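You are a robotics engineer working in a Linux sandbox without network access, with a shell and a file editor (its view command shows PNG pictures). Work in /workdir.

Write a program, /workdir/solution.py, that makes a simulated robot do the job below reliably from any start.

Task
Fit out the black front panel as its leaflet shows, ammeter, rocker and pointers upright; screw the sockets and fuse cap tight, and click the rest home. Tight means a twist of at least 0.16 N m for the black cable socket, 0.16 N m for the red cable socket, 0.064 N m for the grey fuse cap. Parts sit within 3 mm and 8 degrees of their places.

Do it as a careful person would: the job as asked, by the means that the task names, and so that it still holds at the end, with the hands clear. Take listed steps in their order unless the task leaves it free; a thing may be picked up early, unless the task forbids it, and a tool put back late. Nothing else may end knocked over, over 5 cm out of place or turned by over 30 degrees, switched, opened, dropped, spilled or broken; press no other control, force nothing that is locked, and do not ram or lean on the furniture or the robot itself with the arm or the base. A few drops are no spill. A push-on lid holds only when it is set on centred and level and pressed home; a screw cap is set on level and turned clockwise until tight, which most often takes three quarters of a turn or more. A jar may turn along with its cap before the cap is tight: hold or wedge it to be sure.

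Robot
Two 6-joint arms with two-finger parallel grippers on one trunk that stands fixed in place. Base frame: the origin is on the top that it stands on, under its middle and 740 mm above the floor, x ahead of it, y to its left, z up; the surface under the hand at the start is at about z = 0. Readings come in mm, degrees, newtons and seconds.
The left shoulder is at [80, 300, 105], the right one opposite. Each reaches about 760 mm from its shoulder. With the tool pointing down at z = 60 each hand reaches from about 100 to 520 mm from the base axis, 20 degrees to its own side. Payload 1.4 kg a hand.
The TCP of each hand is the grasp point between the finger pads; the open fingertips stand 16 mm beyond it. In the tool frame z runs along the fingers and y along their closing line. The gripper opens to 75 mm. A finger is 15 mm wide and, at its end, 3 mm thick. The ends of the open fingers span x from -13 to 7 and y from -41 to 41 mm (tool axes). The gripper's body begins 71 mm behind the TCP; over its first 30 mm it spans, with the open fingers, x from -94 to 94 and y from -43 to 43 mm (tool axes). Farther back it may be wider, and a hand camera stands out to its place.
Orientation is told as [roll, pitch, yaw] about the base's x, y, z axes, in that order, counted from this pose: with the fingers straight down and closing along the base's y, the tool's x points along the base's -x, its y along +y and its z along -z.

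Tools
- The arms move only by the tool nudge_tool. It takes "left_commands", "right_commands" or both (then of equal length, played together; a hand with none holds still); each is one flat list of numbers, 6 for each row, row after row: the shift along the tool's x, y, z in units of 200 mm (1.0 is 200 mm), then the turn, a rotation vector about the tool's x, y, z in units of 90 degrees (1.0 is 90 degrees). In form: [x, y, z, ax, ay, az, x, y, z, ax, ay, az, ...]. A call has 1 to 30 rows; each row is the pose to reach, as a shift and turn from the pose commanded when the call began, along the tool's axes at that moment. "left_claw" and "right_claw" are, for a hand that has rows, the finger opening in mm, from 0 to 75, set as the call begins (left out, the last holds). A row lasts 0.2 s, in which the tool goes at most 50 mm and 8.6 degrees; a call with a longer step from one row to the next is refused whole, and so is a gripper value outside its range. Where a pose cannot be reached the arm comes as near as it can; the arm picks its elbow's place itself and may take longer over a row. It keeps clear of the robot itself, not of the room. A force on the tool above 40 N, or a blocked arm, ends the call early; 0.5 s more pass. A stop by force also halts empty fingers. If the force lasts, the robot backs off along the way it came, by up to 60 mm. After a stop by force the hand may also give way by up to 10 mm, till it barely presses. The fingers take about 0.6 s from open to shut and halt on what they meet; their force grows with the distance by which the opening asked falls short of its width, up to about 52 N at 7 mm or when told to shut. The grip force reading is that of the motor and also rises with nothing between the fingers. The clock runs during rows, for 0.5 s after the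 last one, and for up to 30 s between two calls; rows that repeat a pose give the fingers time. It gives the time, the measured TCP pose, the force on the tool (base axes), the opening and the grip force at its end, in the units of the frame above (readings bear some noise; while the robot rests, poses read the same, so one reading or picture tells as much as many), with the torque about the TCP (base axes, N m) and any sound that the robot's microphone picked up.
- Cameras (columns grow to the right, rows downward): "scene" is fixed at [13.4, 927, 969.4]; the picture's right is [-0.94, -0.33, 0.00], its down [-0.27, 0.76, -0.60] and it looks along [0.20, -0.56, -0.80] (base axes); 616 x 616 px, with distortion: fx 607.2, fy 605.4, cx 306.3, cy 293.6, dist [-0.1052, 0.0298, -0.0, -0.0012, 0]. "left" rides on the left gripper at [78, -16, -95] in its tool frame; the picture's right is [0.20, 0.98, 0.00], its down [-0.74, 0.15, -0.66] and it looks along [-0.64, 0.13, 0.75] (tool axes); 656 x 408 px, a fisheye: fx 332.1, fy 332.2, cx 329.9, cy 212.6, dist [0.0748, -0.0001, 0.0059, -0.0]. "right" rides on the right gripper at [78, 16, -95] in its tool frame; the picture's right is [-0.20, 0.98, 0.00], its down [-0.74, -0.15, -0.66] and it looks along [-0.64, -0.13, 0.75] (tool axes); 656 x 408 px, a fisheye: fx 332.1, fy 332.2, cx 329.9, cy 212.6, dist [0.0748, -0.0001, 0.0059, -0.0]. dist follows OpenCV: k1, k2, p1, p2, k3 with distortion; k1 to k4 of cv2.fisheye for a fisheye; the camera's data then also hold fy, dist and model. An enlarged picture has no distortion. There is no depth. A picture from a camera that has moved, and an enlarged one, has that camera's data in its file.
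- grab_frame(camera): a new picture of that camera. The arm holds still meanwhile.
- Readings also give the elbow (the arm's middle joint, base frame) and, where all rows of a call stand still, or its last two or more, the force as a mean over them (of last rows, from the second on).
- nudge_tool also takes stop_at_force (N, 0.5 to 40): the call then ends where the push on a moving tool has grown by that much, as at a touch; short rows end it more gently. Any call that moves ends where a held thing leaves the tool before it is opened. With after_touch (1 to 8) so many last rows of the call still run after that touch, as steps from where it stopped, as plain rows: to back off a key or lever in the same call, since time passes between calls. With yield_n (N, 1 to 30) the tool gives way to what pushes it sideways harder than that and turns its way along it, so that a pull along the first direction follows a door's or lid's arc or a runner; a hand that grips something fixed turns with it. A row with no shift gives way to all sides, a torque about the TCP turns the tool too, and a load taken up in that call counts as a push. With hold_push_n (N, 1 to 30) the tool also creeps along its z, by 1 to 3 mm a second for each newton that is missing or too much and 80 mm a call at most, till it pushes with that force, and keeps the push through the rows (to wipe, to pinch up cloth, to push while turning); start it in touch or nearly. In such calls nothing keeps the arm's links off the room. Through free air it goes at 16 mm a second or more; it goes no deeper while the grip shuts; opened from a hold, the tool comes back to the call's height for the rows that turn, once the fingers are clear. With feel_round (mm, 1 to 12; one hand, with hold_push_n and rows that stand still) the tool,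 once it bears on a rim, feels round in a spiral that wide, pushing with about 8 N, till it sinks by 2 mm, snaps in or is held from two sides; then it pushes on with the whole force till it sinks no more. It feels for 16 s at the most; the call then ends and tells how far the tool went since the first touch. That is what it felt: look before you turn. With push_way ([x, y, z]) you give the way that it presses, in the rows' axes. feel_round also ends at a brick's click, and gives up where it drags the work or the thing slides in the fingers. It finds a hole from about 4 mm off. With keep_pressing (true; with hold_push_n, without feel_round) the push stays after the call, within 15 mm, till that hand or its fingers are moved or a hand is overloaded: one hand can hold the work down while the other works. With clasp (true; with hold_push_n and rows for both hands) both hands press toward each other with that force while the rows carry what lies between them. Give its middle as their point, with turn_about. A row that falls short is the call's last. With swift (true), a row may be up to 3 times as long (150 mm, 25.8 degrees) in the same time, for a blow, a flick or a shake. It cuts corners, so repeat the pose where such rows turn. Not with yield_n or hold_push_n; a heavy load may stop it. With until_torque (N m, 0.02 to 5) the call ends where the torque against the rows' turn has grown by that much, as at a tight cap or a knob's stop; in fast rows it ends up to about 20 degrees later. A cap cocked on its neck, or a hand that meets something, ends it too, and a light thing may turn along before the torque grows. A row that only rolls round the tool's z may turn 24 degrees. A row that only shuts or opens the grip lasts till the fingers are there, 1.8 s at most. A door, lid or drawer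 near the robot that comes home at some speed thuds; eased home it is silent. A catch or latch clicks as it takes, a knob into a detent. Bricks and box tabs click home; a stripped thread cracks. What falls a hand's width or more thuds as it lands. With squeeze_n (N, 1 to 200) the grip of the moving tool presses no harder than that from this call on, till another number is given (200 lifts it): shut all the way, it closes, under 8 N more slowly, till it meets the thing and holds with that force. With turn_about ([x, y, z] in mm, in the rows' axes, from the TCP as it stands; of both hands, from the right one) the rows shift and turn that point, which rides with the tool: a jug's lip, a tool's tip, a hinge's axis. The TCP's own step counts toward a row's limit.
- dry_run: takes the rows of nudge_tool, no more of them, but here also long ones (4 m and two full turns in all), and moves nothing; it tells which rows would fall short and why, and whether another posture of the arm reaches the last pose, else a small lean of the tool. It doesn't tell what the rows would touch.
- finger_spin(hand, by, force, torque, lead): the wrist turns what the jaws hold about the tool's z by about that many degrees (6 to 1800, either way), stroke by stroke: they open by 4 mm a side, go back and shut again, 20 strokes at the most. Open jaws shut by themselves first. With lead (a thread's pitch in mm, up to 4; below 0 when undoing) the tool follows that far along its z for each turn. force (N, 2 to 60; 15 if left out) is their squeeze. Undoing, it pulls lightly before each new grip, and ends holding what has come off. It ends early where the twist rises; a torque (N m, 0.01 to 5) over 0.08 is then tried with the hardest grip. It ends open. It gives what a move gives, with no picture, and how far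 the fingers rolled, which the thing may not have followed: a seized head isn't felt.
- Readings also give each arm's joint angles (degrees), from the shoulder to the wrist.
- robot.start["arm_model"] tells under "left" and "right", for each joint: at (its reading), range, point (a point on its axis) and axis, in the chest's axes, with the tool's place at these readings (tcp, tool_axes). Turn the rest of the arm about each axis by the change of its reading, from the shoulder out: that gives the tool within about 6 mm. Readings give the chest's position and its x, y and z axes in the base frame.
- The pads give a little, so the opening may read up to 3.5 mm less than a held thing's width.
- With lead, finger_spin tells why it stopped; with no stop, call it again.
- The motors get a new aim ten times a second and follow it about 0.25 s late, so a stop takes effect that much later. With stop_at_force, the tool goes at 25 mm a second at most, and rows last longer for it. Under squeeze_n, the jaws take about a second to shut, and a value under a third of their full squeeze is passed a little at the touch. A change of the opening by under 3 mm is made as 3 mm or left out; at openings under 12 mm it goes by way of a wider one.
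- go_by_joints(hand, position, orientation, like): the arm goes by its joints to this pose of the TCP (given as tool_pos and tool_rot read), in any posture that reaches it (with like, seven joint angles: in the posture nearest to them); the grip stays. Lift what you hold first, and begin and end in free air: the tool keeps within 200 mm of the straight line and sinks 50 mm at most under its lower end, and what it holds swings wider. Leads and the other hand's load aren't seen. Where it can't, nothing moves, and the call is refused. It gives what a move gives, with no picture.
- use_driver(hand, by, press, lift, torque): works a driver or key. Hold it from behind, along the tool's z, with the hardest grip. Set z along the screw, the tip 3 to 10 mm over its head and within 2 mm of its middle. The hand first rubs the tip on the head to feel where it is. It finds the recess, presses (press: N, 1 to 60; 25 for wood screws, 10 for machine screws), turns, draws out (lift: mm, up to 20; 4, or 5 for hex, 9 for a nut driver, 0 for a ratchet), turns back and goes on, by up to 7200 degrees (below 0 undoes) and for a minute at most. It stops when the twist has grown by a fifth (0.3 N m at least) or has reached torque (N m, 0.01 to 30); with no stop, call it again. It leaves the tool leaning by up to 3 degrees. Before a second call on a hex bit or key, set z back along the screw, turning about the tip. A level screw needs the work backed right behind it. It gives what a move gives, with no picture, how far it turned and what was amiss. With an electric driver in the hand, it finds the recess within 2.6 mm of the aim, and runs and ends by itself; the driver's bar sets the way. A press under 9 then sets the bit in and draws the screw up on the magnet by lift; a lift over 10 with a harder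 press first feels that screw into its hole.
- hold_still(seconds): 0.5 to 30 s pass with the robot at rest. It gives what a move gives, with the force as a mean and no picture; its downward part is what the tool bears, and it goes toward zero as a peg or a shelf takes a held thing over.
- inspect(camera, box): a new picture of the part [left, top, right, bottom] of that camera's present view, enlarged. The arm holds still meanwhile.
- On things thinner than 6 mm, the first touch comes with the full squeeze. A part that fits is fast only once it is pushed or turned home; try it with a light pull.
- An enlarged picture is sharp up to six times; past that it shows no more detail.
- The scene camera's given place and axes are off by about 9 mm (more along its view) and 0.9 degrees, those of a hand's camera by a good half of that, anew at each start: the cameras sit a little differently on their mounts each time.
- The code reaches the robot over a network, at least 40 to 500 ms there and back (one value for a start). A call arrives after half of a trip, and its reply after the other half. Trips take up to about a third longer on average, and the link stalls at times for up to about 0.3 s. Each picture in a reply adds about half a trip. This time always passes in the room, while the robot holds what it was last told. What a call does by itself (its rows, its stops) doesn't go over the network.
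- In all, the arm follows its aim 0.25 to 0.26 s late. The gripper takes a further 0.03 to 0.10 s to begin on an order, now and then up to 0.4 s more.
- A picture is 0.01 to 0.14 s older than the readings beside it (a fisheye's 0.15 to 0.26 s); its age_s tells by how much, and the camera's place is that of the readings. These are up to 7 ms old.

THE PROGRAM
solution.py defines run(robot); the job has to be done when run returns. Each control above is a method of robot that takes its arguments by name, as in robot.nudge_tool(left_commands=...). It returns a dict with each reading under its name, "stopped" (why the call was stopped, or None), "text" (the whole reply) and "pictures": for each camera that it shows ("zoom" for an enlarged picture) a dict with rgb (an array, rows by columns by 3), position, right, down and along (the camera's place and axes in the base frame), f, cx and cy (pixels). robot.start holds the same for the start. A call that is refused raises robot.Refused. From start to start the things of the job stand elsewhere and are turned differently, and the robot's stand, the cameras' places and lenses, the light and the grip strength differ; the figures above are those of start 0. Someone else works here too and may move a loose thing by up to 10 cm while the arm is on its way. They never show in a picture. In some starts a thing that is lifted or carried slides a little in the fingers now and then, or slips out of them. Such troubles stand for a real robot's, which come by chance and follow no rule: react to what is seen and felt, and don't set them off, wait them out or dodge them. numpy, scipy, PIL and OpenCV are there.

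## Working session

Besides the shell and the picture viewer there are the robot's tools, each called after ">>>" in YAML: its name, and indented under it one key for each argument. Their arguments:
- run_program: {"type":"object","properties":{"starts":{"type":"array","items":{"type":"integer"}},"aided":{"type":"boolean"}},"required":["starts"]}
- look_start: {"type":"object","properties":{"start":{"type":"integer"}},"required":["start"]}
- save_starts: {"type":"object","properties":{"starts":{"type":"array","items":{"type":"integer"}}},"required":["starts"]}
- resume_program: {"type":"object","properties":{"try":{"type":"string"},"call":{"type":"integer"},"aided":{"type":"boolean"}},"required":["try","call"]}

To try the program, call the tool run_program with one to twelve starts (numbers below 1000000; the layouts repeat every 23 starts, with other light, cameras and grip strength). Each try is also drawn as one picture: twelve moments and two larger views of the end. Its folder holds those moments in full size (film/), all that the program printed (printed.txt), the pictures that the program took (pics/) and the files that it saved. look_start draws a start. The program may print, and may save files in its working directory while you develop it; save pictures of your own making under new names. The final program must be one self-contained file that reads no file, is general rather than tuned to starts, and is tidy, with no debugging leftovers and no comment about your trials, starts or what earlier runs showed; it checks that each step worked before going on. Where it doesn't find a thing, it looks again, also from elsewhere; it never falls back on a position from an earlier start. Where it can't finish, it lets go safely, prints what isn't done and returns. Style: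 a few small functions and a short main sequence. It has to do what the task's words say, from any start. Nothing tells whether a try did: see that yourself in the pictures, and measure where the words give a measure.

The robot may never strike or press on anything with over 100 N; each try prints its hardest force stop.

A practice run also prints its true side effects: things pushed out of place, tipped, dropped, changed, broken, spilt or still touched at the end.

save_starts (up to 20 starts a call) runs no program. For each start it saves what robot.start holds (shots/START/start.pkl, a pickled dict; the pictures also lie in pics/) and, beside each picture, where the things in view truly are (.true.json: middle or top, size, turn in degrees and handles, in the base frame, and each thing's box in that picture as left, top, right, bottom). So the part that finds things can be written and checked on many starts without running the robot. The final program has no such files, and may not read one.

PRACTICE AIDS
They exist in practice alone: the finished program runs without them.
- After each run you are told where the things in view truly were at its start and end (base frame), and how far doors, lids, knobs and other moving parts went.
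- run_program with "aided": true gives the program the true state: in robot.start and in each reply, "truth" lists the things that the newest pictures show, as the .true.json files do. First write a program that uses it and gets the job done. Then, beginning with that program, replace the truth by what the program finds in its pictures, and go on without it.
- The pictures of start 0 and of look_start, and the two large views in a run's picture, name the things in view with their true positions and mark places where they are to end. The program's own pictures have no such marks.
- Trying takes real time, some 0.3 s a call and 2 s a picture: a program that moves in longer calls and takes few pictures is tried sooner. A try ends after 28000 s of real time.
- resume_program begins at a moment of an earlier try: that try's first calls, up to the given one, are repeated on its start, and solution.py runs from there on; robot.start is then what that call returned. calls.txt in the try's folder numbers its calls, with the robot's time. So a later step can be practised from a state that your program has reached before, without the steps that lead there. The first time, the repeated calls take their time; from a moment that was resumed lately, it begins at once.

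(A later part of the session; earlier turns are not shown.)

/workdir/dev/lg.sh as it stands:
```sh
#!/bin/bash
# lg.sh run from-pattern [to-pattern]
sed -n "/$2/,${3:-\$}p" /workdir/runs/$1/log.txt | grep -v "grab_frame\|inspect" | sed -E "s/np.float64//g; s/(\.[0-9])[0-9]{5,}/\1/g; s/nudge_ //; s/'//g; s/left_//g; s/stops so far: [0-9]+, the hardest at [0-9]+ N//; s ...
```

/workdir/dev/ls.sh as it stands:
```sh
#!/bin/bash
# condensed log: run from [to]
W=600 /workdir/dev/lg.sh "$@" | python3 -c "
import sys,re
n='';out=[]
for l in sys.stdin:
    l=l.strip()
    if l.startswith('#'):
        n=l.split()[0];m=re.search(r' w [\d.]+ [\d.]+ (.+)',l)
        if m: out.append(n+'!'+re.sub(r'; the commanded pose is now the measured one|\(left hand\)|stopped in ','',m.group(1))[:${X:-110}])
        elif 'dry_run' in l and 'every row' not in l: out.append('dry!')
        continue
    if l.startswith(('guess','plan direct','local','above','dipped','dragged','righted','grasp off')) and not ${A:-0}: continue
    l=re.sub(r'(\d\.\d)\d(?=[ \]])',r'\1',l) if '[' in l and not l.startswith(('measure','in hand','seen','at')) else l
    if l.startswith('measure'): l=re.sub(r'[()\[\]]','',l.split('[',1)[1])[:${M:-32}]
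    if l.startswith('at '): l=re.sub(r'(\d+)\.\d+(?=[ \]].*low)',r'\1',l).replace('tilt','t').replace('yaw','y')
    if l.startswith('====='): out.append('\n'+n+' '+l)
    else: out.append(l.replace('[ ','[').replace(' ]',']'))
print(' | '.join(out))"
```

```bash
cd /workdir; cat dev/job.py dev/main.py dev/tail.py dev/e12.py
```

```text
# ---------------------------------------------------------------- handling the parts

FIRM, LOOSE = 40, 13  # squeezes: one that holds a part fast, one that lets it swing


class Fitting:
    """The work on one part, from the table to its seat."""

    def __init__(self, bench, part):
        self.bench, self.arm, self.part = bench, bench.arm, part
        self.held, self.sure, self.seated, self.snaps = None, False, False, bench.arm.snaps
        self.misses = self.presses = self.steps = 0  # steps: those taken with the present hold
        self.home, self.fix = bench.seat(part), np.eye(4)  # fix: from the plan to what is seen at the seat

    @property
    def pose(self):
        return self.arm.pose @ self.held

    def take(self):
        arm, bench, part = self.arm, self.bench, self.part
        seen = bench.find(part)
        plan = Plan(bench, part)
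        grasp = plan.choose(seen, self.misses)
        arm.travel(hover(grasp.tool), left_claw=grasp.opening)
        tool = bench.confirm(part) @ inv(seen) @ grasp.tool
        arm.move(tool @ shift(z=-22), 2.5)
        arm.move(tool, 1.5, 5)
        off = inv(arm.pose) @ tool
        note("grasp off", six(inv(off)))
        if part.slim and plan.askew(grasp.held) and plan.onward(grasp.held) < np.inf:
            self.pinch()
        else:
            arm.grip(0, squeeze_n=FIRM)
        self.held, self.steps = shift(off[0, 3], 0, off[2, 3]) @ grasp.held, 0
        arm.move(hover(tool))
        self.check()

    def pinch(self):
        """Shuts the fingers lightly; on a thin thing they often overshoot, and then try anew."""
        arm = self.arm
        for attempt in range(5):
            if attempt:
                arm.grip(arm.width + 8)
            arm.grip(0, squeeze_n=LOOSE)
            if arm.heed(arm.robot.hold_still(seconds=1))["left_grip_force"] < 1.5 * LOOSE:
                break

    def check(self, swings=(0, -14, 14)):
        """Measures how the part lies in the fingers, between which it may have slid or swung."""
        arm, part = self.arm, self.part
        if arm.width < 4:
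            raise Mishap(f"the {part.name} is not in the hand")
        view, tool = arm.look(part.middle(self.pose), 60), arm.pose
        patch = Patch(view, part.middle(self.pose), part.shape.radius + 25)
        holds = [shift(z=out) @ turn(z=twist) @ swung(self.held, swing)
                 for out, twist, swing in product((0, -4, 4), (0, -18, 18, -36, 36), swings)]
        seeds = sorted((patch.match(part.shape, tool @ held, tool[:3, :2].T, 7) for held in holds),
                       key=lambda pair: -pair[0])
        fits = [fit(view, part.shape, start, (2, 2, 2, 2, 4, 2), tool, (3, 2, 1.3, 0.8, 0.5, 0.4))
                for start in (tool @ holds[0], *(seed for _, seed in seeds[:6]))]
        pose, support = max(fits, key=lambda pair: pair[1] + 0.05 * (pair is fits[0]))
        pose = oriented(view, part, pose)
        note("in hand", six(inv(self.pose) @ pose), support, "lean", lean_of(inv(arm.pose) @ pose), "pad", apply(inv(pose) @ arm.pose, (0, 0, PAD)))
        show(view, part.shape, pose, part)
        self.sure = support > 0.3
        if self.sure:
            self.held = inv(tool) @ pose

    def let_go(self):
        """Eases any push, opens the fingers and draws them back."""
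        arm = self.arm
        arm.slide(arm.pose)
        arm.grip(arm.width + 12)
        self.held = None
        arm.move(hover(arm.pose))

    def put_down(self):
        arm = self.arm
        _, tool, rest = Plan(self.bench, self.part).stopover(self.held)
        if tool is None:
            raise Mishap(f"there is no room to set the {self.part.name} down")
        arm.travel(shift(z=20) @ tool)
        arm.move(shift(z=7) @ tool, 2)
        arm.slide(shift(z=-4) @ tool)
        note("down off", six(inv(tool) @ arm.pose), "at", self.part.middle(rest), rest[2, 2])
        self.bench.places[self.part] = rest
        self.let_go()

    def fold(self, wall):
        """Swings a slim part in line with the fingers, by the panel's lower edge as a lever."""
        arm, lean = self.arm, lean_of(self.held)
        outside, under, risen, beside = folding(self.part, wall, self.held)
        arm.travel(shift(z=15) @ outside)
        arm.move(outside, 1.5)
        push = wall[:3, :3] * min(4 + 0.6 * arm.reply["left_grip_force"], 16)
        arm.slide(under, pushing(risen, risen[:3, 3], push @ (-0.15, 0, 0.35)))
        for _ in range(4):
            lag = (risen - arm.pose)[2, 3]
            if lag > 3:
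                arm.slide(shift(z=min(lag, 10)) @ arm.aim)
        note("half", apply(inv(wall) @ arm.pose, (0, 0, PAD)), np.degrees(np.arcsin(-arm.pose[2, 0])), arm.reply["left_grip_force"])
        arm.slide(pushing(beside, beside[:3, 3], push @ (-1, 0, 0)))
        note("folded", apply(inv(wall) @ arm.pose, (0, 0, PAD)), np.degrees(np.arcsin(-arm.pose[2, 0])))
        arm.slide(shift(*25 * wall[:3, 0]) @ beside, step=12)
        arm.grip(0, squeeze_n=FIRM)
        self.held = swung(self.held, -lean)
        self.check((0, *range(-28, 50, 8)))

    def bring(self, plan):
        """Holds the part over its seat, and measures both from there."""
        arm, bench, part = self.arm, self.bench, self.part
        _, home = plan.dock(self.held)
        arm.travel(shift(z=part.travel + 14) @ home @ inv(self.held))
        self.check()
        view = arm.look()
        view.screen(part.shape, self.pose)
        panel, support = fit(view, PANEL, bench.panel, (2, 2, 2, 0.5, 0.5, 0.5), reaches=(3, 2, 1.5, 1, 0.5, 0.5))
        note("local", apply(inv(bench.panel) @ panel, part.seat) - part.seat, six(inv(bench.panel) @ panel)[3:], support)
        self.fix = panel @ inv(bench.panel)
        self.home = self.fix @ home

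    def enter(self, plan):
        """Dips one edge of the part in, draws it to the wall, rights it and lets it sink."""
        arm, part, rim = self.arm, self.part, shift(z=self.part.travel) @ self.home
        angle = plan.dip(self.home, self.held, 137 * self.misses)
        way = (rim @ turn(z=angle))[:3, 0] * (-1 if part.cup else 1)
        aside, pull = (5.0, 4.0) if part.square else (1.0, 1.8) if part.cup else (2.0, 1.8)

        def at(out, up, tilt=0, twist=0, down=0, drag=0):
            pose = shift(*way * out) @ shift(z=up) @ rim @ turn(z=twist) @ tipped(angle, tilt)
            return pushing(pose @ inv(self.held), pose[:3, 3], (0, 0, -down) - drag * way)

        def height():
            return (self.pose - rim)[2, 3]

        arm.move(at(aside, 9, part.dip), 1.0)
        note("above", angle, six(inv(rim) @ self.pose))
        arm.slide(at(aside, -5, part.dip))
        note("dipped", angle, six(inv(rim) @ self.pose))
        up = height()
        arm.slide(at(aside, up, part.dip, down=2.5), at(0, up, part.dip, down=2.5, drag=pull),
                  at(0, up - 2, down=3, drag=pull),
                  *(at(0, up - 3, -1, twist, 3.5, 0.7 * pull) for twist in (2.5, -2.5, 0)))
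        note("wiggled", angle, six(inv(rim) @ self.pose))
        for _ in range(4):
            up = height()
            arm.slide(*(at(0, up - 3, 0, twist, 4) for twist in (1.5, -1.5, 0)))
            note("sunk", angle, six(inv(rim) @ self.pose))
            if up - height() < 2 or height() < 4 - part.travel:
                break
        arm.slide(at(0, height(), down=1))
        note("eased", angle, six(inv(rim) @ self.pose))
        if height() > -part.travel / 2 or norm((self.pose - rim)[:2, 3]) > 4:
            arm.slide(shift(z=12 - height()) @ arm.pose)
            raise Mishap(f"the {part.name} did not go in")
        self.seated = True
        self.bench.places.pop(part, None)
        self.let_go()

    def press(self):
        """Presses the part with the shut fingers, harder each time; tells whether it is home."""
        arm, tool = self.arm, self.fix @ Plan(self.bench, self.part).press(self.presses)
        top = apply(self.home, (0, 0, self.part.height))
        self.presses += 1
        arm.travel(shift(z=22) @ tool, left_claw=0)
        arm.move(shift(z=12) @ tool, 1.5)
        arm.slide(shift(z=-6) @ tool)
        note("touch", six(inv(tool) @ arm.pose))
        touch, forces = shift(z=(arm.pose - tool)[2, 3]) @ tool, [2]
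        for force in (20, 27, 33, 38):
            forces = [*np.arange(forces[-1], force, 1.5), force, force]
            arm.follow([pushing(touch, top, (0, 0, -f)) for f in forces], True)
            note("pressed", force, six(inv(tool) @ arm.pose))
            if arm.snaps > self.snaps:
                break
        arm.follow([pushing(touch, top, (0, 0, -f)) for f in np.arange(force, 0, -5)] + [shift(z=12) @ touch], True)
        arm.move(hover(tool))
        return arm.snaps > self.snaps or not self.part.catch and self.sits()

    def screw(self):
        """Turns the part clockwise, stroke by stroke; tells whether it got tight."""
        arm, part, opening = self.arm, self.part, self.part.widths[0] + 14
        arc = [self.fix @ T for T in Plan(self.bench, part).arc(opening)]
        note("arc", len(arc))
        arm.travel(hover(arc[0]), left_claw=opening)
        arm.move(arc[0] @ shift(z=-18), 2)
        for _ in range(160 // len(arc) + 2):
            arm.move(arc[0], 1.5)
            arm.grip(0, squeeze_n=FIRM)
            if abs(arm.width - part.widths[0]) > 4:
                break
            for k in range(3, len(arc), 3):
                arm.follow([pushing(T, T[:3, 3], (0, 0, -4)) for T in arc[k - 2:k + 1]], True)
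                if self.twist > part.twist + 0.04:
                    break
            note("stroke", k, self.twist, six(inv(arc[k]) @ arm.pose))
            if self.twist > part.twist + 0.04 and self.snug(min(8 * (len(arc) - k - 1), 24)):
                self.let_go()
                return True
            arm.slide(arm.pose)
            arm.grip(opening)
            arm.follow(arc[k::-1])
        self.let_go()
        return False

    @property
    def twist(self):
        return self.arm.reply["left_torque"][2]

    def snug(self, room):
        """Turns on in small steps with the hardest grip, till the twist is clear of the asked one and of friction."""
        arm, start, enough = self.arm, self.arm.aim, 1.6 * self.part.twist + 0.16
        for angle in np.arange(0, room, 1.5):
            if self.twist < enough:
                arm.follow([start @ turn(z=angle)] * 3, True, left_claw=0, squeeze_n=200)
                note("snug", angle, self.twist)
        return self.twist >= enough

    def sits(self):
        """Looks whether the part is in its seat."""
        arm, part = self.arm, self.part
        arm.travel(gaze(part.middle(self.home), 190), left_claw=75)
        view = arm.look(part.middle(self.home), 50)
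        view.screens.append((PANEL, self.fix @ self.bench.panel))
        pose, support = fit(view, part.shape, self.home, (1, 1, 3, 2, 2, 3), reaches=(3, 2, 1, 0.5, 0.4))
        note("seen", six(inv(self.home) @ pose), support)
        show(view, part.shape, pose, part)
        return support > 0.3

    def advance(self):
        """Takes the next step; tells whether the part is home and fast."""
        part = self.part
        if self.seated:
            if self.screw() if part.twist else self.press():
                return True
            self.seated = self.sits()
            raise Mishap(f"the {part.name} is not fast")
        if self.held is None:
            self.take()
        plan = Plan(self.bench, part)
        self.steps += 1
        if self.steps > 4 or not self.sure or plan.onward(self.held) >= plan.stopover(self.held)[0]:
            self.put_down()
        elif plan.askew(self.held):
            self.fold(plan.wall(self.held)[1])
        else:
            self.bring(plan)
            if not plan.askew(self.held):
                self.enter(plan)
        return False

    def recover(self):
        """Gets the hand clear after a mishap, and notes whether it still holds the part."""
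        arm = self.arm
        self.misses += 1
        if self.seated:
            self.held = None
            arm.grip(arm.width + 12)
        arm.follow([shift(z=up) @ arm.pose for up in (10, 25, 25, 25)])
        if self.held is not None and arm.width < 4:
            place = self.part.middle(self.pose)
            self.bench.places[self.part] = self.part.resting(*place[:2], 0, (0, 0), self.bench.floor(place))
            self.held = None
            self.seated = norm((place - self.home[:3, 3])[:2]) < 12 and self.sits()

    def complete(self):
        """Works the part home, trying again after each mishap; tells whether it got there."""
        for _ in range(60):
            try:
                if self.advance():
                    self.bench.loose.remove(self.part)
                    return True
            except Mishap as mishap:
                note("MISHAP", mishap)
                print(f"{self.part.name}: {mishap}")
                with suppress(Mishap):
                    self.recover()
                if self.misses > 14 or isinstance(mishap, Lost):
                    break
        if self.held is not None:
            with suppress(Mishap):
                self.put_down()
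        return False
def run(robot):
    arm, left = Arm(robot), PARTS
    try:
        bench = Bench(arm, find_panel(arm))
        bench.survey()
        left = bench.loose
        while left and Fitting(bench, left[0]).complete():
            pass
        arm.travel(downward(FOOT + (240, 0, 70), 0), left_claw=75)
    except Mishap as mishap:
        print(f"Stopped: {mishap}")
    print("Not fitted: " + ", ".join(part.name for part in left) if left else "The panel is fitted out.")
import pickle, time
np.set_printoptions(precision=2, suppress=True, linewidth=200)
LOG = open('log.txt', 'w'); RECS = []; CALLS = []; T0 = time.time()
def note(*a):
    print(f'[{time.time()-T0:5.0f}]', *[round(float(x), 2) if isinstance(x, (float, np.floating)) else x for x in a], file=LOG, flush=True)
def extra(r): return ' / '.join(l for l in r['text'].split('\n') if l and not l.startswith(('left_', 'right_', 'chest', 'clock', 'left joints allow', 'right joints allow')))
class Spy:
    def __init__(s, robot): s.robot = robot; s.start = robot.start; s.Refused = robot.Refused; s.n = 0
    def __getattr__(s, name):
        def f(**k):
            r = getattr(s.robot, name)(**k); s.n += 1
            CALLS.append((s.n, name, k, {a: b for a, b in r.items() if a != 'pictures'})); pickle.dump(CALLS, open('calls.pkl', 'wb'))
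            o = {a: b for a, b in k.items() if a not in ('left_commands', 'camera', 'hand')}
            if name in ('inspect', 'grab_frame'): note(f'#{s.n}', name)
            elif name == 'dry_run': note(f'#{s.n}', name, r['text'][:150])
            else: note(f'#{s.n}', name[:6], len(k.get('left_commands', [])) // 6, o or '', 't', r['clock'], r['left_tool_pos'], 'F', r['left_ft_force'], 'Tz', r['left_torque'][2], 'w', r['left_width'], r['left_grip_force'], extra(r))
            return r
        return f
_look = Arm.look
def look(self, *a, **k):
    v = _look(self, *a, **k)
    RECS.append(dict(n=self.robot.n, lens={k: x for k, x in v.lens.items() if k != 'rgb'}, camera=v.camera, pose=self.pose, read=self.read, width=self.width, errors=self.errors, tag=getattr(self, 'tag', '')))
    pickle.dump(RECS, open('recs.pkl', 'wb'))
    return v
Arm.look = look
def truths(robot):
    t = robot.start['truth']
    if isinstance(t, dict): t = [x for v in t.values() for x in (v['things'] if isinstance(v, dict) else v)]
    return {x['name']: x for x in t}
SHOWN = [0]
def show(view, shape, pose, part, more=()):
    im = view.lens['rgb']; u = view.pixels(apply(pose, shape.corners)); c = (u.min(0) + u.max(0)) / 2
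    h = max(np.ptp(u, axis=0).max() * 0.85, 30); s = 150 / h
    M = np.array([[s, 0, 150 - s * c[0]], [0, s, 150 - s * c[1]]])
    im = cv2.warpAffine(im, M, (300, 300), flags=cv2.INTER_CUBIC)
    for sh, T in [(shape, pose), *more]:
        for p in view.edges(sh, T)[1]: cv2.circle(im, tuple(np.round((M[:, :2] @ p + M[:, 2]) * 16).astype(int)), 10, (255, 0, 255), -1, cv2.LINE_AA, 4)
    SHOWN[0] += 1
    cv2.imwrite(f"s{RECS[-1]['n']:03d}_{part.name.replace(' ', '')}.png", np.ascontiguousarray(im[..., ::-1]))
_check = Fitting.check
def check(self, *a):
    prior = self.held; _check(self, *a); RECS[-1].update(prior=prior, held=self.held, part=self.part.name); pickle.dump(RECS, open('recs.pkl', 'wb'))
Fitting.check = check
def keep(bench, **more):
    ix = PARTS.index
    pickle.dump(dict(panel=bench.panel, errors=bench.arm.errors, sightings=bench.arm.sightings, loose=[ix(p) for p in bench.loose],
                     places={ix(p): T for p, T in bench.places.items()}, clutter=bench.things, leaflet=bench.leaflet, guesses=[(a, ix(p), T) for a, p, T in bench.guesses], **more), open(f'state{bench.arm.robot.n:03d}.pkl', 'wb'))
def restore(robot, blob):
    import base64
    d = pickle.loads(base64.b64decode(blob)); arm = Arm.__new__(Arm)
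    arm.snaps = 0; arm.robot, arm.errors, arm.sightings = robot, d['errors'], d['sightings']; arm.heed(robot.start)
    arm.lens = robot.grab_frame(camera='left')['pictures']['left']; arm.mount = inv(arm.read) @ read_camera(arm.lens)
    bench = Bench(arm, d['panel']); bench.loose = [PARTS[i] for i in d['loose']]
    bench.places = {PARTS[i]: T for i, T in d['places'].items()}; bench.things = d['clutter']; bench.more = d; bench.leaflet = d['leaflet']; arm.snaps = 0
    bench.guesses = [(a, PARTS[i], T) for a, i, T in d.get('guesses', [])]
    return bench
import traceback
def job(bench, parts):
    for part in parts:
        note('=====', part.name); keep(bench); w = Fitting(bench, part)
        try:
            ok = w.complete()
            note('DONE' if ok else 'FAILED', part.name, w.misses)
            if ok and part.mark: w.sits()
        except Exception: note('CRASH', traceback.format_exc()[-700:].replace('\n', ' ')); ok = False; bench.arm.grip(60)
        if not ok: bench.loose.remove(part)
def run(robot):
    robot = Spy(robot); arm = Arm(robot)
    panel = find_panel(arm); note('PANEL', six(panel), arm.errors)
    bench = Bench(arm, panel); bench.survey(); keep(bench)
    job(bench, list(PARTS))
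    arm.travel(downward(FOOT + (240, 0, 70), 0), left_claw=75)
```

```bash
cd /workdir; cat dev/bench.py dev/match.py dev/parts.py
```

```text
# ---------------------------------------------------------------- the loose parts on the table

FLAT = np.eye(3)[:2]
ON_TABLE = (4, 4, 0.7, 1, 1, 10)
TABLE = np.stack(np.meshgrid(np.arange(20, 700, 4.0), np.arange(-180, 820, 4.0), 12.0,
                             indexing="ij"), -1)[:, :, 0]
# Bearing and range from the arm's foot, then the stance of the look.
SURVEY = [(-50, 200, 280, -5), (-42, 420, 350, 10), (-15, 470, 350, 10), (15, 260, 330, 0, -20, 90),
          (45, 430, 350, 10), (65, 220, 280, -5), (0, 170, 280, -5)]
VANTAGES = [(0, 0, 0), (0, 0, 45), (0, 0, -45), (0, 18, 0), (0, -18, 0), (0, 0, 90), (0, 0, -90),
            (-15, 0, 0), (-15, 0, 60), (-15, 0, -60)]
LEAFLET_SLOPE = 1.95


def outlooks(panel, swing):
    """The tool poses for a survey: over the open table, and along the panel's two sides."""
    poses = [gaze(apply(upright(*FOOT[:2], bearing + swing), (out, 0, 0)), *stance)
             for bearing, out, *stance in SURVEY]
    for place, side in ((3, -1), (5, 1)):
        target = apply(panel, (30, 140 * side, -PANEL_TOP))
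        poses.insert(place, gaze(target, 300, 0, 0, swing - 12 * side - heading(target - FOOT)))
    return poses


def find_leaflet(views, panel):
    """The middle of the foot of the white leaflet behind the panel, from the light inside its rim."""
    rim = [(up / LEAFLET_SLOPE, 210 * side, up, 0, -side, 0) for side in (1, -1) for up in range(6, 150, 6)]
    rim += [(0, y, 0, 0.46, 0, 0.89) for y in range(-200, 201, 16)]
    edge, inward = np.hsplit(np.array(rim), 2)
    poses = [panel @ upright(*place, -PANEL_TOP)
             for place in product(range(129, 170, 3), range(-60, 121, 3), range(-4, 5))]
    points = np.array([apply(T, np.vstack([edge + 3 * inward, edge - 3 * inward])) for T in poses])
    score = 0
    for view in views:
        u = view.pixels(points)
        inside, outside = np.hsplit(np.log((view.sample(u).min(2) + 5) / view.table.min()), 2)
        seen = np.minimum(*np.hsplit(view.sample(u, view.clear), 2))
        score += (seen * ramp(inside, -0.4, -0.1) * np.clip(inside - outside, -0.05, 0.15)).sum(1)
    return poses[np.argmax(score)]


def leaflet_heights(points, panel, leaflet):
    """How high the panel's leaflet, and that of the next station, stand over places on the table."""
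    ours, theirs = (apply(inv(T), points) for T in (leaflet, panel @ shift(160, -575)))
    return np.maximum(*(np.clip(LEAFLET_SLOPE * (p[..., 0] + 6), 0, 270) * (abs(p[..., 1]) < 215)
                        for p in (ours, theirs)))


def things_in(views, panel, leaflet):
    """The places on the table where most views show something other than its plain top."""
    busy = []
    for view in views:
        image = np.sqrt(view.rgb / view.table + 0.05)
        size = int(view.lens["f"] / 16) | 1
        plain = cv2.medianBlur(np.uint8(np.clip(image * 150, 0, 255)), 2 * size + 1) / 150
        odd = np.float32(ramp(norm(image - plain, axis=2), 0.05, 0.3)) * view.clear
        odd, u = cv2.GaussianBlur(odd, (0, 0), size / 7), view.pixels(TABLE)
        seen = (norm(TABLE - view.camera[:3, 3], axis=2) < 520) & (view.sample(u, view.clear) > 0.9)
        busy.append(np.ma.masked_where(~seen, view.sample(u, odd)))
    busy = np.ma.median(np.ma.stack(busy), 0).filled(0)
    x, y, _ = np.moveaxis(apply(inv(panel), TABLE), -1, 0)
    busy[(abs(x) < 133) & (abs(y) < 117) | (leaflet_heights(TABLE, panel, leaflet) > 0)] = 0
    busy = cv2.GaussianBlur(busy, (0, 0), 1.5)
    return TABLE[(busy == cv2.dilate(busy, np.ones((7, 7)))) & (busy > 0.05)]


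def best_match(patch, shape, poses, axes=FLAT, reach=25):
    return max((patch.match(shape, pose, axes, reach) for pose in poses), key=lambda pair: pair[0])


def identify(views, place, parts, wanted, reach=25):
    """For each part, how well it suits the thing at a place, and its pose there."""
    def worth(view):
        rings = view.pixels(place + lathe((12, 0), (40, 0)))[None]
        return view.scale(shift(*place)) * (view.sample(rings, view.clear).mean() - 0.3)

    patches = [Patch(view, place, 47 + reach) for view in sorted(views, key=worth)[:-4:-1] if worth(view) > 0]
    shown = {hue for hue in HUES for patch in patches if patch.colours[hue].sum() > 20}
    for part in parts if patches else ():
        if part.name.split()[0] in HUES.keys() - shown:
            continue
        for tilt in part.rests if part is wanted else part.rests[:part.usual]:
            poses = part.lies(*place[:2], tilt, views[0].floor)
            score, pose = best_match(patches[0], part.shape, poses, reach=max(reach, part.shape.radius))
            scores = [patch.match(part.shape, pose, FLAT, 6)[0] for patch in patches[1:]]
            yield np.mean([score, *scores]), part, oriented(patches[0].view, part, pose)


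def oriented(view, part, pose):
    """The pose, turned about the part's own axis to where its mark shows best."""
    if not part.mark or pose[2, 2] < 0.4:
        return pose
    step = 90 * len(set(part.widths)) if part.square else 1
    poses = [pose @ turn(z=angle) for angle in range(0, 360, step)]
    light, dark = (view.sample(view.pixels(np.array([apply(T, points) for T in poses]))).min(2).mean(1)
                   for points in part.mark)
    pose = poses[np.argmax(light - dark)]
    return pose if part.square else pose @ turn(z=slant(view, pose, np.array(part.mark[0])))


def slant(view, pose, pointer):
    """The angle between the white line of a pointer and the points that should lie along it."""
    across = np.linspace(-3.2, 3.2, 41)
    light = view.sample(view.pixels(apply(pose, pointer[:, None] + np.outer(across, (0, 1, 0))))).min(2)
    light = ramp((light - light.min(1)[:, None]) / (np.ptp(light, axis=1)[:, None] + 1), 0.3, 0.7) + 1e-6
    slope = np.polyfit(pointer[:, 0], light @ across / light.sum(1), 1)[0]
    return np.clip(np.degrees(slope), -15, 15)


class Bench:
    """What is known of the table: the panel, the leaflet, the parts still loose and other things."""

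    def __init__(self, arm, panel):
        self.arm, self.panel, self.leaflet = arm, panel, None
        self.loose, self.places, self.things, self.guesses = list(PARTS), {}, [], []
        arm.fence = panel[0, 3] + 115

    def look(self, target=None, radius=60):
        """A view of the table without the fixture, or a close one of the fixture without the fitted parts."""
        view = self.arm.look(target, radius)
        view.cover(STAND, self.arm.stand)
        view.floor = 0.0 if target is None else self.floor(target)
        if view.floor:
            view.screens.append((FIXTURE, self.panel))
            for part in PARTS:
                view.cover(HOLE, self.panel @ shift(*part.seat[:2]))
                if part not in self.loose:
                    view.screen(part.shape, self.seat(part))
        else:
            view.screen(FIXTURE, self.panel)
        return view

    def seat(self, part):
        return self.panel @ shift(*part.seat)

    def hides(self, eye, points):
        """For each point, whether the panel or the rack stands between it and an eye."""
        back = inv(self.panel)
        return FIXTURE.hits(apply(back, eye), apply(back, points)).min(0) < 1

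    def floor(self, place):
        """The height of the table, or of the fixture, at a place."""
        x, y, _ = apply(inv(self.panel), place)
        share = FIXTURE.hits(np.array([x, y, 100 - PANEL_TOP]), np.array([[x, y, -PANEL_TOP]])).min()
        return round(100 * max(1 - share, 0))

    def possible(self, match):
        """Whether a match lets its part lie on something, and off the seats."""
        _, part, pose = match
        middle, low = part.middle(pose), apply(pose, part.shape.corners)[:, 2].min()
        return abs(low - self.floor(middle)) < 3 and all(
            norm((middle - self.seat(p)[:3, 3])[:2]) > p.widths[0] / 2 + 4 for p in PARTS)

    def search_panel(self, part):
        """Guesses at where a part lies if it has fallen onto the panel."""
        for x, y in product((-60, 45), (-45, 45)):
            place = apply(self.panel, (x, y - 25 * (x > 0) * (y > 0), 12))
            self.arm.travel(gaze(place, 240), left_claw=75)
            yield from identify([self.look(place, 100)], place, [part], part, 70)

    def survey(self, wanted=None, swing=0):
        """Looks over the whole table and notes which part each thing on it may be."""
        views = []
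        for pose in outlooks(self.panel, swing):
            self.arm.travel(pose, left_claw=0)
            views.append(self.look())
        self.leaflet = find_leaflet(views, self.panel)
        note("leaflet", six(inv(self.panel) @ self.leaflet))
        self.things, self.places = things_in(views, self.panel, self.leaflet), {}
        ours = [place for place in self.things if apply(inv(self.panel), place)[1] > -385]
        matches = [match for place in ours for match in identify(views, place, self.loose, wanted)]
        if wanted:
            matches += self.search_panel(wanted)
        self.guesses = list(filter(self.possible, matches))
        self.assign()

    def assign(self):
        """Gives each loose part that has no place the best of the guesses left."""
        for score, part, pose in sorted(self.guesses, key=lambda match: -match[0]):
            taken = [p.middle(T) for p, T in self.places.items()]
            free = all(norm(part.middle(pose) - place) > 22 for place in taken)
            if score > 0.13 and free and part in self.loose and part not in self.places:
                self.places[part] = pose
                note("guess", part.name, score, part.middle(pose), pose[2, 2], heading(pose[:, 0]))
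        taken = [p.middle(T) for p, T in self.places.items()]
        self.things = [place for place in self.things if all(norm(place - p) > 48 for p in taken)]

    def vantage(self, part, attempt):
        """The tool pose from which a part shows best; each new attempt passes over one more."""
        pose, relief = self.places[part], Relief(self, part)
        corners = apply(pose, part.shape.corners * (1.3, 1.3, 1)) + (0, 0, 2)

        def cost(T):
            eye = apply(T, CAMERA)
            hidden = self.hides(eye, corners) | (SHOULDER.hits(eye, corners).min(0) < 1)
            return min(relief.cost(T, 75), 99) + 8 * (1 + T[2, 2]) + abs(T[2, 1]) + 40 * hidden.mean()

        poses = sorted((gaze(part.middle(pose), 230, *stance) for stance in VANTAGES), key=cost)
        return next((T for T in poses[attempt:] + poses[:attempt] if self.arm.can_reach(75, T)), poses[0])

    def measure(self, part, attempt):
        """Takes a close look at a part; where it is not, that place is given up."""
        self.arm.travel(self.vantage(part, attempt), left_claw=75)
        place = part.middle(self.places.pop(part))
        self.guesses = [(score, p, T) for score, p, T in self.guesses
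                        if p is not part or norm(p.middle(T) - place) > 25]
        view = self.look(place)
        found = list(filter(self.possible, identify([view], place, [part] if view.floor else self.loose, part)))
        note("measure", part.name, [(p.name, round(float(s), 2)) for s, p, _ in sorted(found, key=lambda m: -m[0])[:3]])
        least = max([0.21, *(0.85 * score for score, _, _ in found)])
        starts = [shift(*part.middle(pose)) @ turn(z=yaw) @ shift(*-part.middle(pose)) @ pose
                  for score, seen, pose in found if seen is part and score > least for yaw in (0, -6, 6)]
        pose, support = max([(None, 0), *(fit(view, part.shape, start, ON_TABLE) for start in starts)],
                            key=lambda pair: pair[1])
        if support > 0.25:
            self.places[part] = oriented(view, part, pose)
            note("  at", apply(inv(self.panel), part.middle(pose)), "low", apply(pose, part.shape.corners)[:, 2].min(), "tilt", pose[2, 2], "yaw", heading(self.places[part][:, 0]), support)
            show(view, part.shape, self.places[part], part)
        return part in self.places

    def confirm(self, part):
        """The pose of a part, seen from just over it if it shows; it must not have moved much."""
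        pose = self.places[part]
        view = self.look(part.middle(pose))
        view.screens.append((SHOULDER, np.eye(4)))
        note("shows", view.shows(apply(pose, part.shape.corners)).mean())
        if view.shows(apply(pose, part.shape.corners)).mean() < 0.45:
            return pose
        score, pose = Patch(view, part.middle(pose), 72).match(part.shape, pose, FLAT, 12)
        pose, support = fit(view, part.shape, pose, ON_TABLE)
        note("confirm", part.middle(pose) - part.middle(self.places[part]), six(inv(self.places[part]) @ pose)[3:], score, support)
        show(view, part.shape, pose, part)
        if score < 0.15 or support < 0.2:
            raise Mishap(f"the {part.name} is not where it was")
        self.places[part] = pose
        return pose

    def find(self, part):
        """Looks at the places where a part may be, and over the whole table when they run out."""
        for attempt, swing in enumerate((None, 0, 12, -12)):
            if swing is not None:
                self.survey(part, swing)
            for _ in range(3):
                if part in self.places and self.measure(part, attempt):
                    return self.places[part]
                self.assign()
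        raise Lost(f"the {part.name} is not to be found")
# ---------------------------------------------------------------- recognising parts

HUES = {"red": 2, "yellow": 46, "green": 138, "blue": 224}
PANEL_SHADE = 0.42  # how light the panel is beside the table


def ramp(value, zero, one):
    return np.clip((value - zero) / (one - zero), 0, 1)


def colour_maps(rgb):
    """How well each pixel, given relative to the table's colour, suits each colour's name."""
    red, green, blue = np.moveaxis(rgb, -1, 0)
    hue, top = heading((2 * red - green - blue, 1.732 * (green - blue))), rgb.max(-1)
    vivid = ramp((top - rgb.min(-1)) / (top + 0.15), 0.14, 0.3)
    maps = {name: vivid * ramp(abs(wrap(hue - own)), 32, 16) for name, own in HUES.items()}
    maps["dark"] = (1 - vivid) * ramp(top, 0.72, 0.5)
    maps["pale"] = 1 - vivid - maps["dark"]
    maps["metal"] = (1 - vivid) * ramp(top, 0.95, 0.82) * ramp(top, 0.2, 0.35)
    maps["round"] = maps["pale"] * ramp(top, 1.3, 1.15)
    return maps


def edge_maps(image, faint):
    """Two maps that hold each edge's direction, and its strength up to one."""
    dx, dy = (cv2.Sobel(image, -1, *order, scale=1 / 8) for order in ((1, 0), (0, 1)))
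    power = (dx * dx + dy * dy).sum(2) + faint ** 2
    return (dx * dx - dy * dy).sum(2) / power, (2 * dx * dy).sum(2) / power


class Patch:
    """The piece of a view round a point, set square to the line of sight."""

    def __init__(self, view, point, radius):
        self.view, self.eye, sight = view, view.camera[:3, 3], point - view.camera[:3, 3]
        side = np.cross(view.camera[:3, 1], sight)
        self.axes = np.array([a / norm(a) for a in (side, np.cross(sight, side), sight)])
        self.fine = np.clip(0.8 * view.scale(shift(*point)), 0.8, 1.6)
        self.focal, self.half = self.fine * norm(sight), int(radius * self.fine)
        steps = np.arange(-2 * self.half, 2 * self.half + 1) / (2 * self.fine)
        pixels = view.pixels(point + np.dstack(np.meshgrid(steps, steps)) @ self.axes[:2])
        self.rgb = cv2.pyrDown(view.sample(pixels))
        self.clear = view.sample(pixels[::2, ::2], view.clear)
        ground = np.vstack([self.rgb[self.clear > 0.5], view.table])
        if view.floor < PANEL_TOP - 1:
            light = view.table * np.clip(np.percentile((ground / view.table).min(1), 65), 0.6, 1.5)
        else:
            light = np.median(ground, 0) / PANEL_SHADE
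        self.rgb /= np.float32(light)
        self.colours = colour_maps(self.rgb)
        if view.floor:
            self.colours["round"][:] = 0.8
        self.edges = edge_maps(np.sqrt(self.rgb + 0.05), 0.022)

    def pixels(self, points):
        local = (points - self.eye) @ self.axes.T
        return local[..., :2] / local[..., 2:] * self.focal + self.half

    def paint(self, shape, pose):
        """A small picture of a shape, as one mask for each colour, and that picture's corner."""
        u, level = self.pixels(apply(pose, shape.corners)), apply(inv(pose), self.eye)[2]
        corner = np.floor(u.min(0) - 4 * self.fine)
        size = np.ceil(u.max(0) + 4 * self.fine - corner).astype(int)
        names = list(dict.fromkeys(colour for colour, _ in shape.solids))
        label = np.zeros(size[::-1] * 3, np.uint8)
        for colour, points in sorted(shape.solids, key=lambda s: -abs(s[1][:, 2].mean() - level)):
            hull = np.int32(16 * (3 * (self.pixels(apply(pose, points)) - corner) + 1))
            cv2.fillConvexPoly(label, cv2.convexHull(hull), 1 + names.index(colour), shift=4)
        return {name: cv2.resize(np.float32(label == k), size, interpolation=cv2.INTER_AREA)
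                for k, name in enumerate(["round", *names])}, corner

    def match(self, shape, pose, axes, reach=25):
        """How well a shape suits the patch, and its best pose, slid along two given axes."""
        masks, corner = self.paint(shape, pose)
        if max(masks["round"].shape) > len(self.rgb):
            return 0.0, pose

        def total(image, mask):
            return cv2.matchTemplate(np.float32(image * self.clear), mask, cv2.TM_CCORR)

        def mean(found, mask, unseen):
            spare = 0.1 * mask.sum() + 12 * self.fine
            return (found + unseen * spare) / (total(1, mask) + spare)

        drawn = edge_maps(cv2.GaussianBlur(np.dstack(list(masks.values())), (0, 0), 0.6), 0.25)
        outline = mean(sum(map(total, self.edges, drawn)), np.hypot(*drawn), 0)
        rim = cv2.dilate(1 - masks["round"], np.ones((int(7 * self.fine) | 1,) * 2))
        masks["round"] *= rim
        colours = [mean(total(self.colours[name], mask), mask, 0.6)
                   for name, mask in masks.items() if name]
        score = outline * (np.mean(colours, 0) + np.min(colours, 0)) / 2
        rows, columns = np.indices(score.shape)
        near = np.hypot(columns - corner[0], rows - corner[1]) < reach * self.fine
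        _, best, _, place = cv2.minMaxLoc(score * near)
        middle = apply(pose, shape.middle)
        slope = self.pixels(middle + axes) - self.pixels(middle)
        return best, shift(*np.linalg.solve(slope.T, place - corner) @ axes) @ pose
# ---------------------------------------------------------------- the parts


@dataclass(eq=False)
class Part:
    """A part's own frame has its origin under its middle, z up and x to the panel's top."""

    name: str
    shape: Shape
    seat: tuple          # its origin in the panel's frame when it is home
    travel: float        # how far it goes in from the first touch
    grip: float          # the height at which the pads take it
    widths: tuple        # across its y and x there; one width if it is round
    rests: tuple         # the tilts in which it lies still, the usual ones first
    usual: int = 1       # how many of those are usual
    mark: tuple = ()     # points that are light and points that are darker when it is upright
    lean: int = 15       # the most that the tool may lean from its axis to fit it
    slim: bool = False   # it can be swung round between the pads
    dip: float = 9.0     # how far it is tilted to find its hole
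    cup: bool = False    # it goes over its seat, not into it
    twist: float = 0.0   # N m, if it is screwed in
    catch: bool = True   # it clicks when it is pressed home

    @property
    def square(self):
        return len(self.widths) > 1

    @property
    def height(self):
        return self.shape.corners[:, 2].max()

    def middle(self, pose):
        return apply(pose, self.shape.middle)

    def resting(self, x, y, yaw, tilt, floor=0.0):
        T = upright(0, 0, yaw) @ turn(*tilt) @ shift(*-self.shape.middle)
        return shift(x, y, floor - apply(T, self.shape.corners)[:, 2].min()) @ T

    def lies(self, x, y, tilt, floor):
        """The poses in which it may lie at a place with a tilt, as far as they look different."""
        symmetry = 360 if 0 < max(tilt) < 180 else 90 * len(set(self.widths)) * self.square
        return [self.resting(x, y, yaw, tilt, floor) for yaw in range(0, symmetry or 1, 15)]


def stroke(x0, x1, ys, z):
    return [(x, y, z) for x in np.linspace(x0, x1, 6) for y in ys]


def lens(colour, y):
    shape = Shape([("dark", lathe((7.9, 0), (9.8, 1), (9.8, 13.1))), (None, lathe((15.7, 13.1), (15.7, 15.2))),
                   (colour, lathe((13.8, 15.2), (13.8, 25.5), (11.3, 28.2), (3, 29.9)))], step=0.8)
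    return Part(f"{colour} lens", shape, (72, y, -12.5), 12.5, 23.5, (14,), ((0, 95), (0, 0)), slim=True, dip=12)


def knob(colour, size, top, y):
    body = 0.85 * size
    shape = Shape([("dark", lathe((size, 0), (size, 3.2))),
                   ("dark", lathe((body, 3.2), (body, 18), (0.77 * size, 20.4))),
                   (colour, lathe((top, 20.4), (top, 21.2)))],
                  [oblong(top / 2, 2.6, 21.6, top / 4 + 1)], step=0.8)
    mark = stroke(2, top / 2 - 3, [0], 21.6), stroke(2, top / 2 - 3, (-2.6, 2.6), 21.2)
    return Part(f"{colour} knob", shape, (-2, y, 3), 12, 11, (body,), ((0, 0), (0, 99), (0, 180)), mark=mark, cup=True)


def socket(name, colour, y):
    shape = Shape([("yellow", lathe((22, 0), (22, 15))), (colour, lathe((36.3, 15), (36.3, 17.1))),
                   (colour, lathe((33.4, 17.1), (33.4, 30.9))), ("yellow", lathe((16.7, 30.9), (16.7, 32.6)))],
                  [circle(11, 33.3, n=24)], step=1)
    return Part(name, shape, (-75, y, -15), 15, 24, (33.4,), ((0, 0), (0, 65), (0, 95), (0, 180)), lean=0, twist=0.16)


METER = Shape([("dark", block(44, 44, 0, 22)),
               ("pale", np.vstack([block(49, 49, 22, 34.6), block(52, 49, 23, 33.1), block(49, 52, 23, 33.1)]))],
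              [oblong(45.5, 46, 34.8, -0.3), oblong(10, 46, 34.8, -18)])
KEY = shift(z=31.8) @ turn(y=5.7)
ROCKER = Shape([("dark", block(27, 19, 0, 18)), ("dark", block(32, 24, 18, 28)),
                ("red", np.vstack([oblong(25, 17, 28), apply(KEY, oblong(25, 17, 0))]))], step=1)
FUSE = Shape([("metal", lathe((8, 0), (10, 1), (10, 9))), ("pale", lathe((9.5, 9), (9.5, 29.5))),
              ("metal", lathe((10, 29.5), (10, 37))), (None, lathe((10, 37), (8, 38)))], step=0.8)
CAP = Shape([("dark", lathe((21.6, 0), (21.6, 19.4)))], step=0.8)

PARTS = [  # in the leaflet's order
    Part("ammeter", METER, (68, 45, -22), 22, 28, (52, 52), ((0, 0), (0, 81), (0, 180)),
         mark=(stroke(15, 21, (-18, 0, 18), 35), stroke(-21, -15, (-18, 0, 18), 35)), dip=7),
    Part("rocker", ROCKER, (2, -62, -18), 18, 23.5, (24, 32), ((0, 0), (82, 0), (90, 0), (0, 82), (0, 90), (0, 180)), 2,
         mark=(stroke(-7.5, -4.5, (-2.8, 2.8), 32.5), stroke(4.5, 7.5, (-2.8, 2.8), 31.3)), dip=11),
    lens("green", -22), lens("yellow", -64),
    socket("black socket", "dark", 60), socket("red socket", "red", -60),
    Part("fuse", FUSE, (-75, 0, -16.5), 24.5, 31, (10,), ((0, 0), (0, 90)), slim=True, dip=12, catch=False),
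    Part("fuse cap", CAP, (-75, 0, 8), 14, 12, (21.6,), ((0, 0), (0, 90)), lean=0, dip=6, cup=True, twist=0.064),
    knob("red", 36, 25.4, 54), knob("blue", 28, 19.4, -4)]
```

```bash
cd /workdir; A=1 M=90 dev/ls.sh 029_start18 "===== fuse cap" "/===== red knob/" | cut -c1-5000; grep -n "guess" runs/029_start18/log.txt | grep -i cap | cut -c1-200 | head -20
```

```text
 ===== fuse cap | guess fuse cap 0.1 [457.7 4.9 9.7] 1.0 0.0 | fuse cap 0.03 fuse cap 0.02 red knob 0.01 | guess fuse cap 0.1 [479.3 240.7 9.7] 1.0 0.0 |  | guess fuse cap 0.1 [210.3 425.7 9.7] 1.0 0.0 | leaflet [138. 54. -50. 0. 0. -0.] | guess red knob 0.6 [454.6 585.4 10.6] 1.0 111.7 | guess blue knob 0.5 [182.9 303.7 10.6] 1.0 154.73 | guess fuse cap 0.3 [451.2 282.8 60.8] 0.0 0.0 | fuse cap 0.32 fuse cap 0.22 | at [94 -81 10] low 49.93 t 0.0 y 7.66 0.34 | plan 39.6 6.6 lean 95.0 tilt 5.2 pad [0. 0. 12.] open 35.6 detour | shows 0.78 | confirm [-8.6 2.4 0.1] [-0.0 -0.0 -0.0] 0.3 0.34 | grasp off [0.2 0.4 -0.5 -0.0 -0.3 -0.0] | MISHAP the fuse cap is not in the hand | fuse cap 0.22 | at [83 -78 9] low 49.94 t 1.0 y -5.28 0.36 | plan 4.4 3.2 lean 0.0 tilt -0.3 pad [-0. 0. 12.] open 35.5 direct | shows 0.5 | confirm [7.1 7.8 0.0] [-0.0 -0. -0.2] 0.1 0.21 | grasp off [-0.1 -0.5 0.9 -0.0 0.0 0.1] | MISHAP the fuse cap is not in the hand |  | guess fuse cap 0.2 [344.8 282.9 60.8] 0.0 90.0 | fuse cap 0.35 fuse cap 0.23 | at [-24 -72 11] low 50.25 t 0.0 y -30.74 0.35 | plan 41.7 9.1 lean 90.0 tilt 0.0 pad [-0. 0. 12.] open 41.0 detour | shows 0.75 | confirm [-0.3 -5.9 -0.0] [-0.7 0.1 -0.0] 0.3 0.3 | grasp off [0.7 -0.4 0.4 -0.1 0.0 -0.2] | MISHAP the fuse cap is not in the hand | fuse cap 0.36 fuse cap 0.24 | at [-24 -71 11] low 50.19 t -0.0 y -164.43 0.32 | plan 41.7 7.8 lean 105.0 tilt 14.9 pad [0. -0. 12.]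 open 35.6 detour | shows 0.75 | confirm [-1.4 -5.6 -0.1] [-1. -0.0 0.0] 0.3 0.31 | grasp off [0.6 -0.5 1.0 -0.0 -0.0 -0.1] | MISHAP the fuse cap is not in the hand | fuse cap 0.35 fuse cap 0.22 | at [-24 -72 10] low 50.18 t -0.0 y 110.47 0.29 | plan 41.4 8.8 lean 90.0 tilt -0.0 pad [0. 0. 12.] open 41.0 detour | shows 0.75 | confirm [0.0 -6.1 -0.0] [-0.5 0.1 -0.0] 0.3 0.28 | grasp off [-0.2 -0.0 0.2 -0.0 -0.1 -0.0] | MISHAP the fuse cap is not in the hand | fuse cap 0.34 fuse cap 0.23 | at [-23 -72 11] low 50.19 t -0.01 y -177.0 0.33 | plan 43.2 9.8 lean 100.0 tilt 9.6 pad [0. 0. 12.] open 41.0 detour | shows 0.75 | confirm [-1.1 -5.8 -0.3] [-1.2 -0.2 0.0] 0.3 0.31 | grasp off [-0.7 -0.0 -0.4 -0.0 0.0 -0.2] | MISHAP the fuse cap is not in the hand | fuse cap 0.34 fuse cap 0.23 | at [-24 -72 10] low 49.94 t -0.0 y 166.18 0.32 | plan 44.2 11.6 lean 90.0 tilt -0.1 pad [-0. -0. 12.] open 44.7 detour | shows 0.75 | confirm [-0.5 -6.4 0.2] [-0.0 0.2 -0.0] 0.3 0.3 | grasp off [0.0 0.3 -0.9 0.1 0.1 -0.2] | MISHAP the fuse cap is not in the hand | fuse cap 0.35 fuse cap 0.23 | at [-24 -72 10] low 49.93 t 0.0 y -2.74 0.3 | plan 44.1 9.8 lean 110.0 tilt 20.1 pad [0. 0. 12.] open 41.0 detour | shows 0.75 | confirm [-0.7 -6.2 -0.1] [-0.6 -0.0 -0.0] 0.3 0.31 | grasp off [0.9 -0.6 0.5 -0.1 -0.1 0.0] | MISHAP the fuse cap is not in the hand | fuse cap 0.35 fuse cap 0.22 | at [-24 -72 10] low 49.96 t 0.0 y 26.25 0.3 | plan 40.9 7.5 lean 100.0 tilt 10.0 pad [0. 0. 12.] open 35.6 detour | shows 0.75 | confirm [-0.6 -5.2 0.2] [2.7 0.2 0.] 0.3 0.28 | grasp off [0.1 -0.4 0.5 0.1 0.2 0.2] | MISHAP the fuse cap is not in the hand | fuse cap 0.35 fuse cap 0.23 | at [-24 -72 10] low 50.02 t -0.0 y 126.48 0.31 | plan 44.2 11.6 lean 90.0 tilt -0.0 pad [0. -0. 12.] open 44.7 detour | shows 0.75 | confirm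 [-0.8 -6.8 0.1] [-0.2 0.1 -0.0] 0.3 0.27 | grasp off [-0.2 -0.0 -0.4 0.0 0.0 -0.4] | MISHAP the fuse cap is not in the hand | fuse cap 0.35 fuse cap 0.23 | at [-23 -72 10] low 49.9 t 0.01 y -4.39 0.3 | plan 44.1 10.7 lean 100.0 tilt 10.3 pad [0. 0. 12.] open 41.0 detour | shows 0.75 | confirm [-0.7 -5.2 -0.1] [-1.3 0.0 0.0] 0.3 0.3 | grasp off [0.9 -0.5 -0.2 -0.1 -0.1 -0.2] | MISHAP the fuse cap is not in the hand | fuse cap 0.34 fuse cap 0.23 | at [-24 -72 10] low 50.05 t -0.0 y -179.22 0.33 | plan 43.5 9.2 lean 110.0 tilt 19.7 pad [0. -0. 12.] open 41.0 detour | shows 0.75 | confirm [-0.3 -6.5 0.0] [1.8 -0.0 0.0] 0.3 0.24 | grasp off [-0.0 -1.1 -0.2 -0.2 -0.1 0.0] | MISHAP the fuse cap is not in the hand | fuse cap 0.35 fuse cap 0.22 | at [-24 -72 10] low 49.94 t -0.0 y 145.51 0.29 | plan 44.2 11.6 lean 90.0 tilt -0.0 pad [0. -0. 12.] open 44.7 detour | shows 0.75 | confirm [-0.5 -6.2 0.2] [-0.0 0.2 -0.0] 0.3 0.29 | grasp off [-0.2 -0.6 -0.6 0.1 0.1 -0.2] | MISHAP the fuse cap is not in the hand | fuse cap 0.34 fuse cap 0.22 | at [-24 -72 10] low 49.92 t -0.0 y -179.47 0.32 | plan 46.2 9.9 lean 125.0 tilt 34.8 pad [-0. -0. 12.] open 35.6 detour | shows 0.75 | confirm [-3.0 -4.3 0.0] [-0.7 0.0 0.0] 0.3 0.28 | grasp off [-0.3 0.0 0.0 -0.0 0.1 -0.3] | MISHAP the fuse cap is not in the hand | fuse cap 0.37 fuse cap 0.32 | at [-24 -78 9] low 49.96 t 1.0 y -5.44 0.32 | plan 5.5 4.4 lean 0.0 tilt -0.0 pad [-0. 0. 12.] open 35.5 direct | shows 0.5 | confirm [-1.3 -0.5 0.1] [0.2 -0.0 -0.6] 0.2 0.24 | grasp off [1.1 -0. -0.5 0.0 -0.1 -0.0] | MISHAP the fuse cap is not in the hand | FAILED fuse cap 15 | 
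#708 ===== red knob
122:[  374] guess fuse cap 0.21 [514.97  24.52   9.7 ] 1.0 0.0
782:[ 2660] guess fuse cap 0.17 [457.78   4.91   9.7 ] 1.0 0.0
786:[ 2665] guess fuse cap 0.16 [479.38 240.72   9.7 ] 1.0 0.0
791:[ 2673] guess fuse cap 0.15 [210.3  425.77   9.7 ] 1.0 0.0
821:[ 2749] guess fuse cap 0.34 [451.28 282.89  60.8 ] 0.0 0.0
862:[ 2808] guess fuse cap 0.28 [344.82 282.91  60.8 ] 0.0 90.0
```

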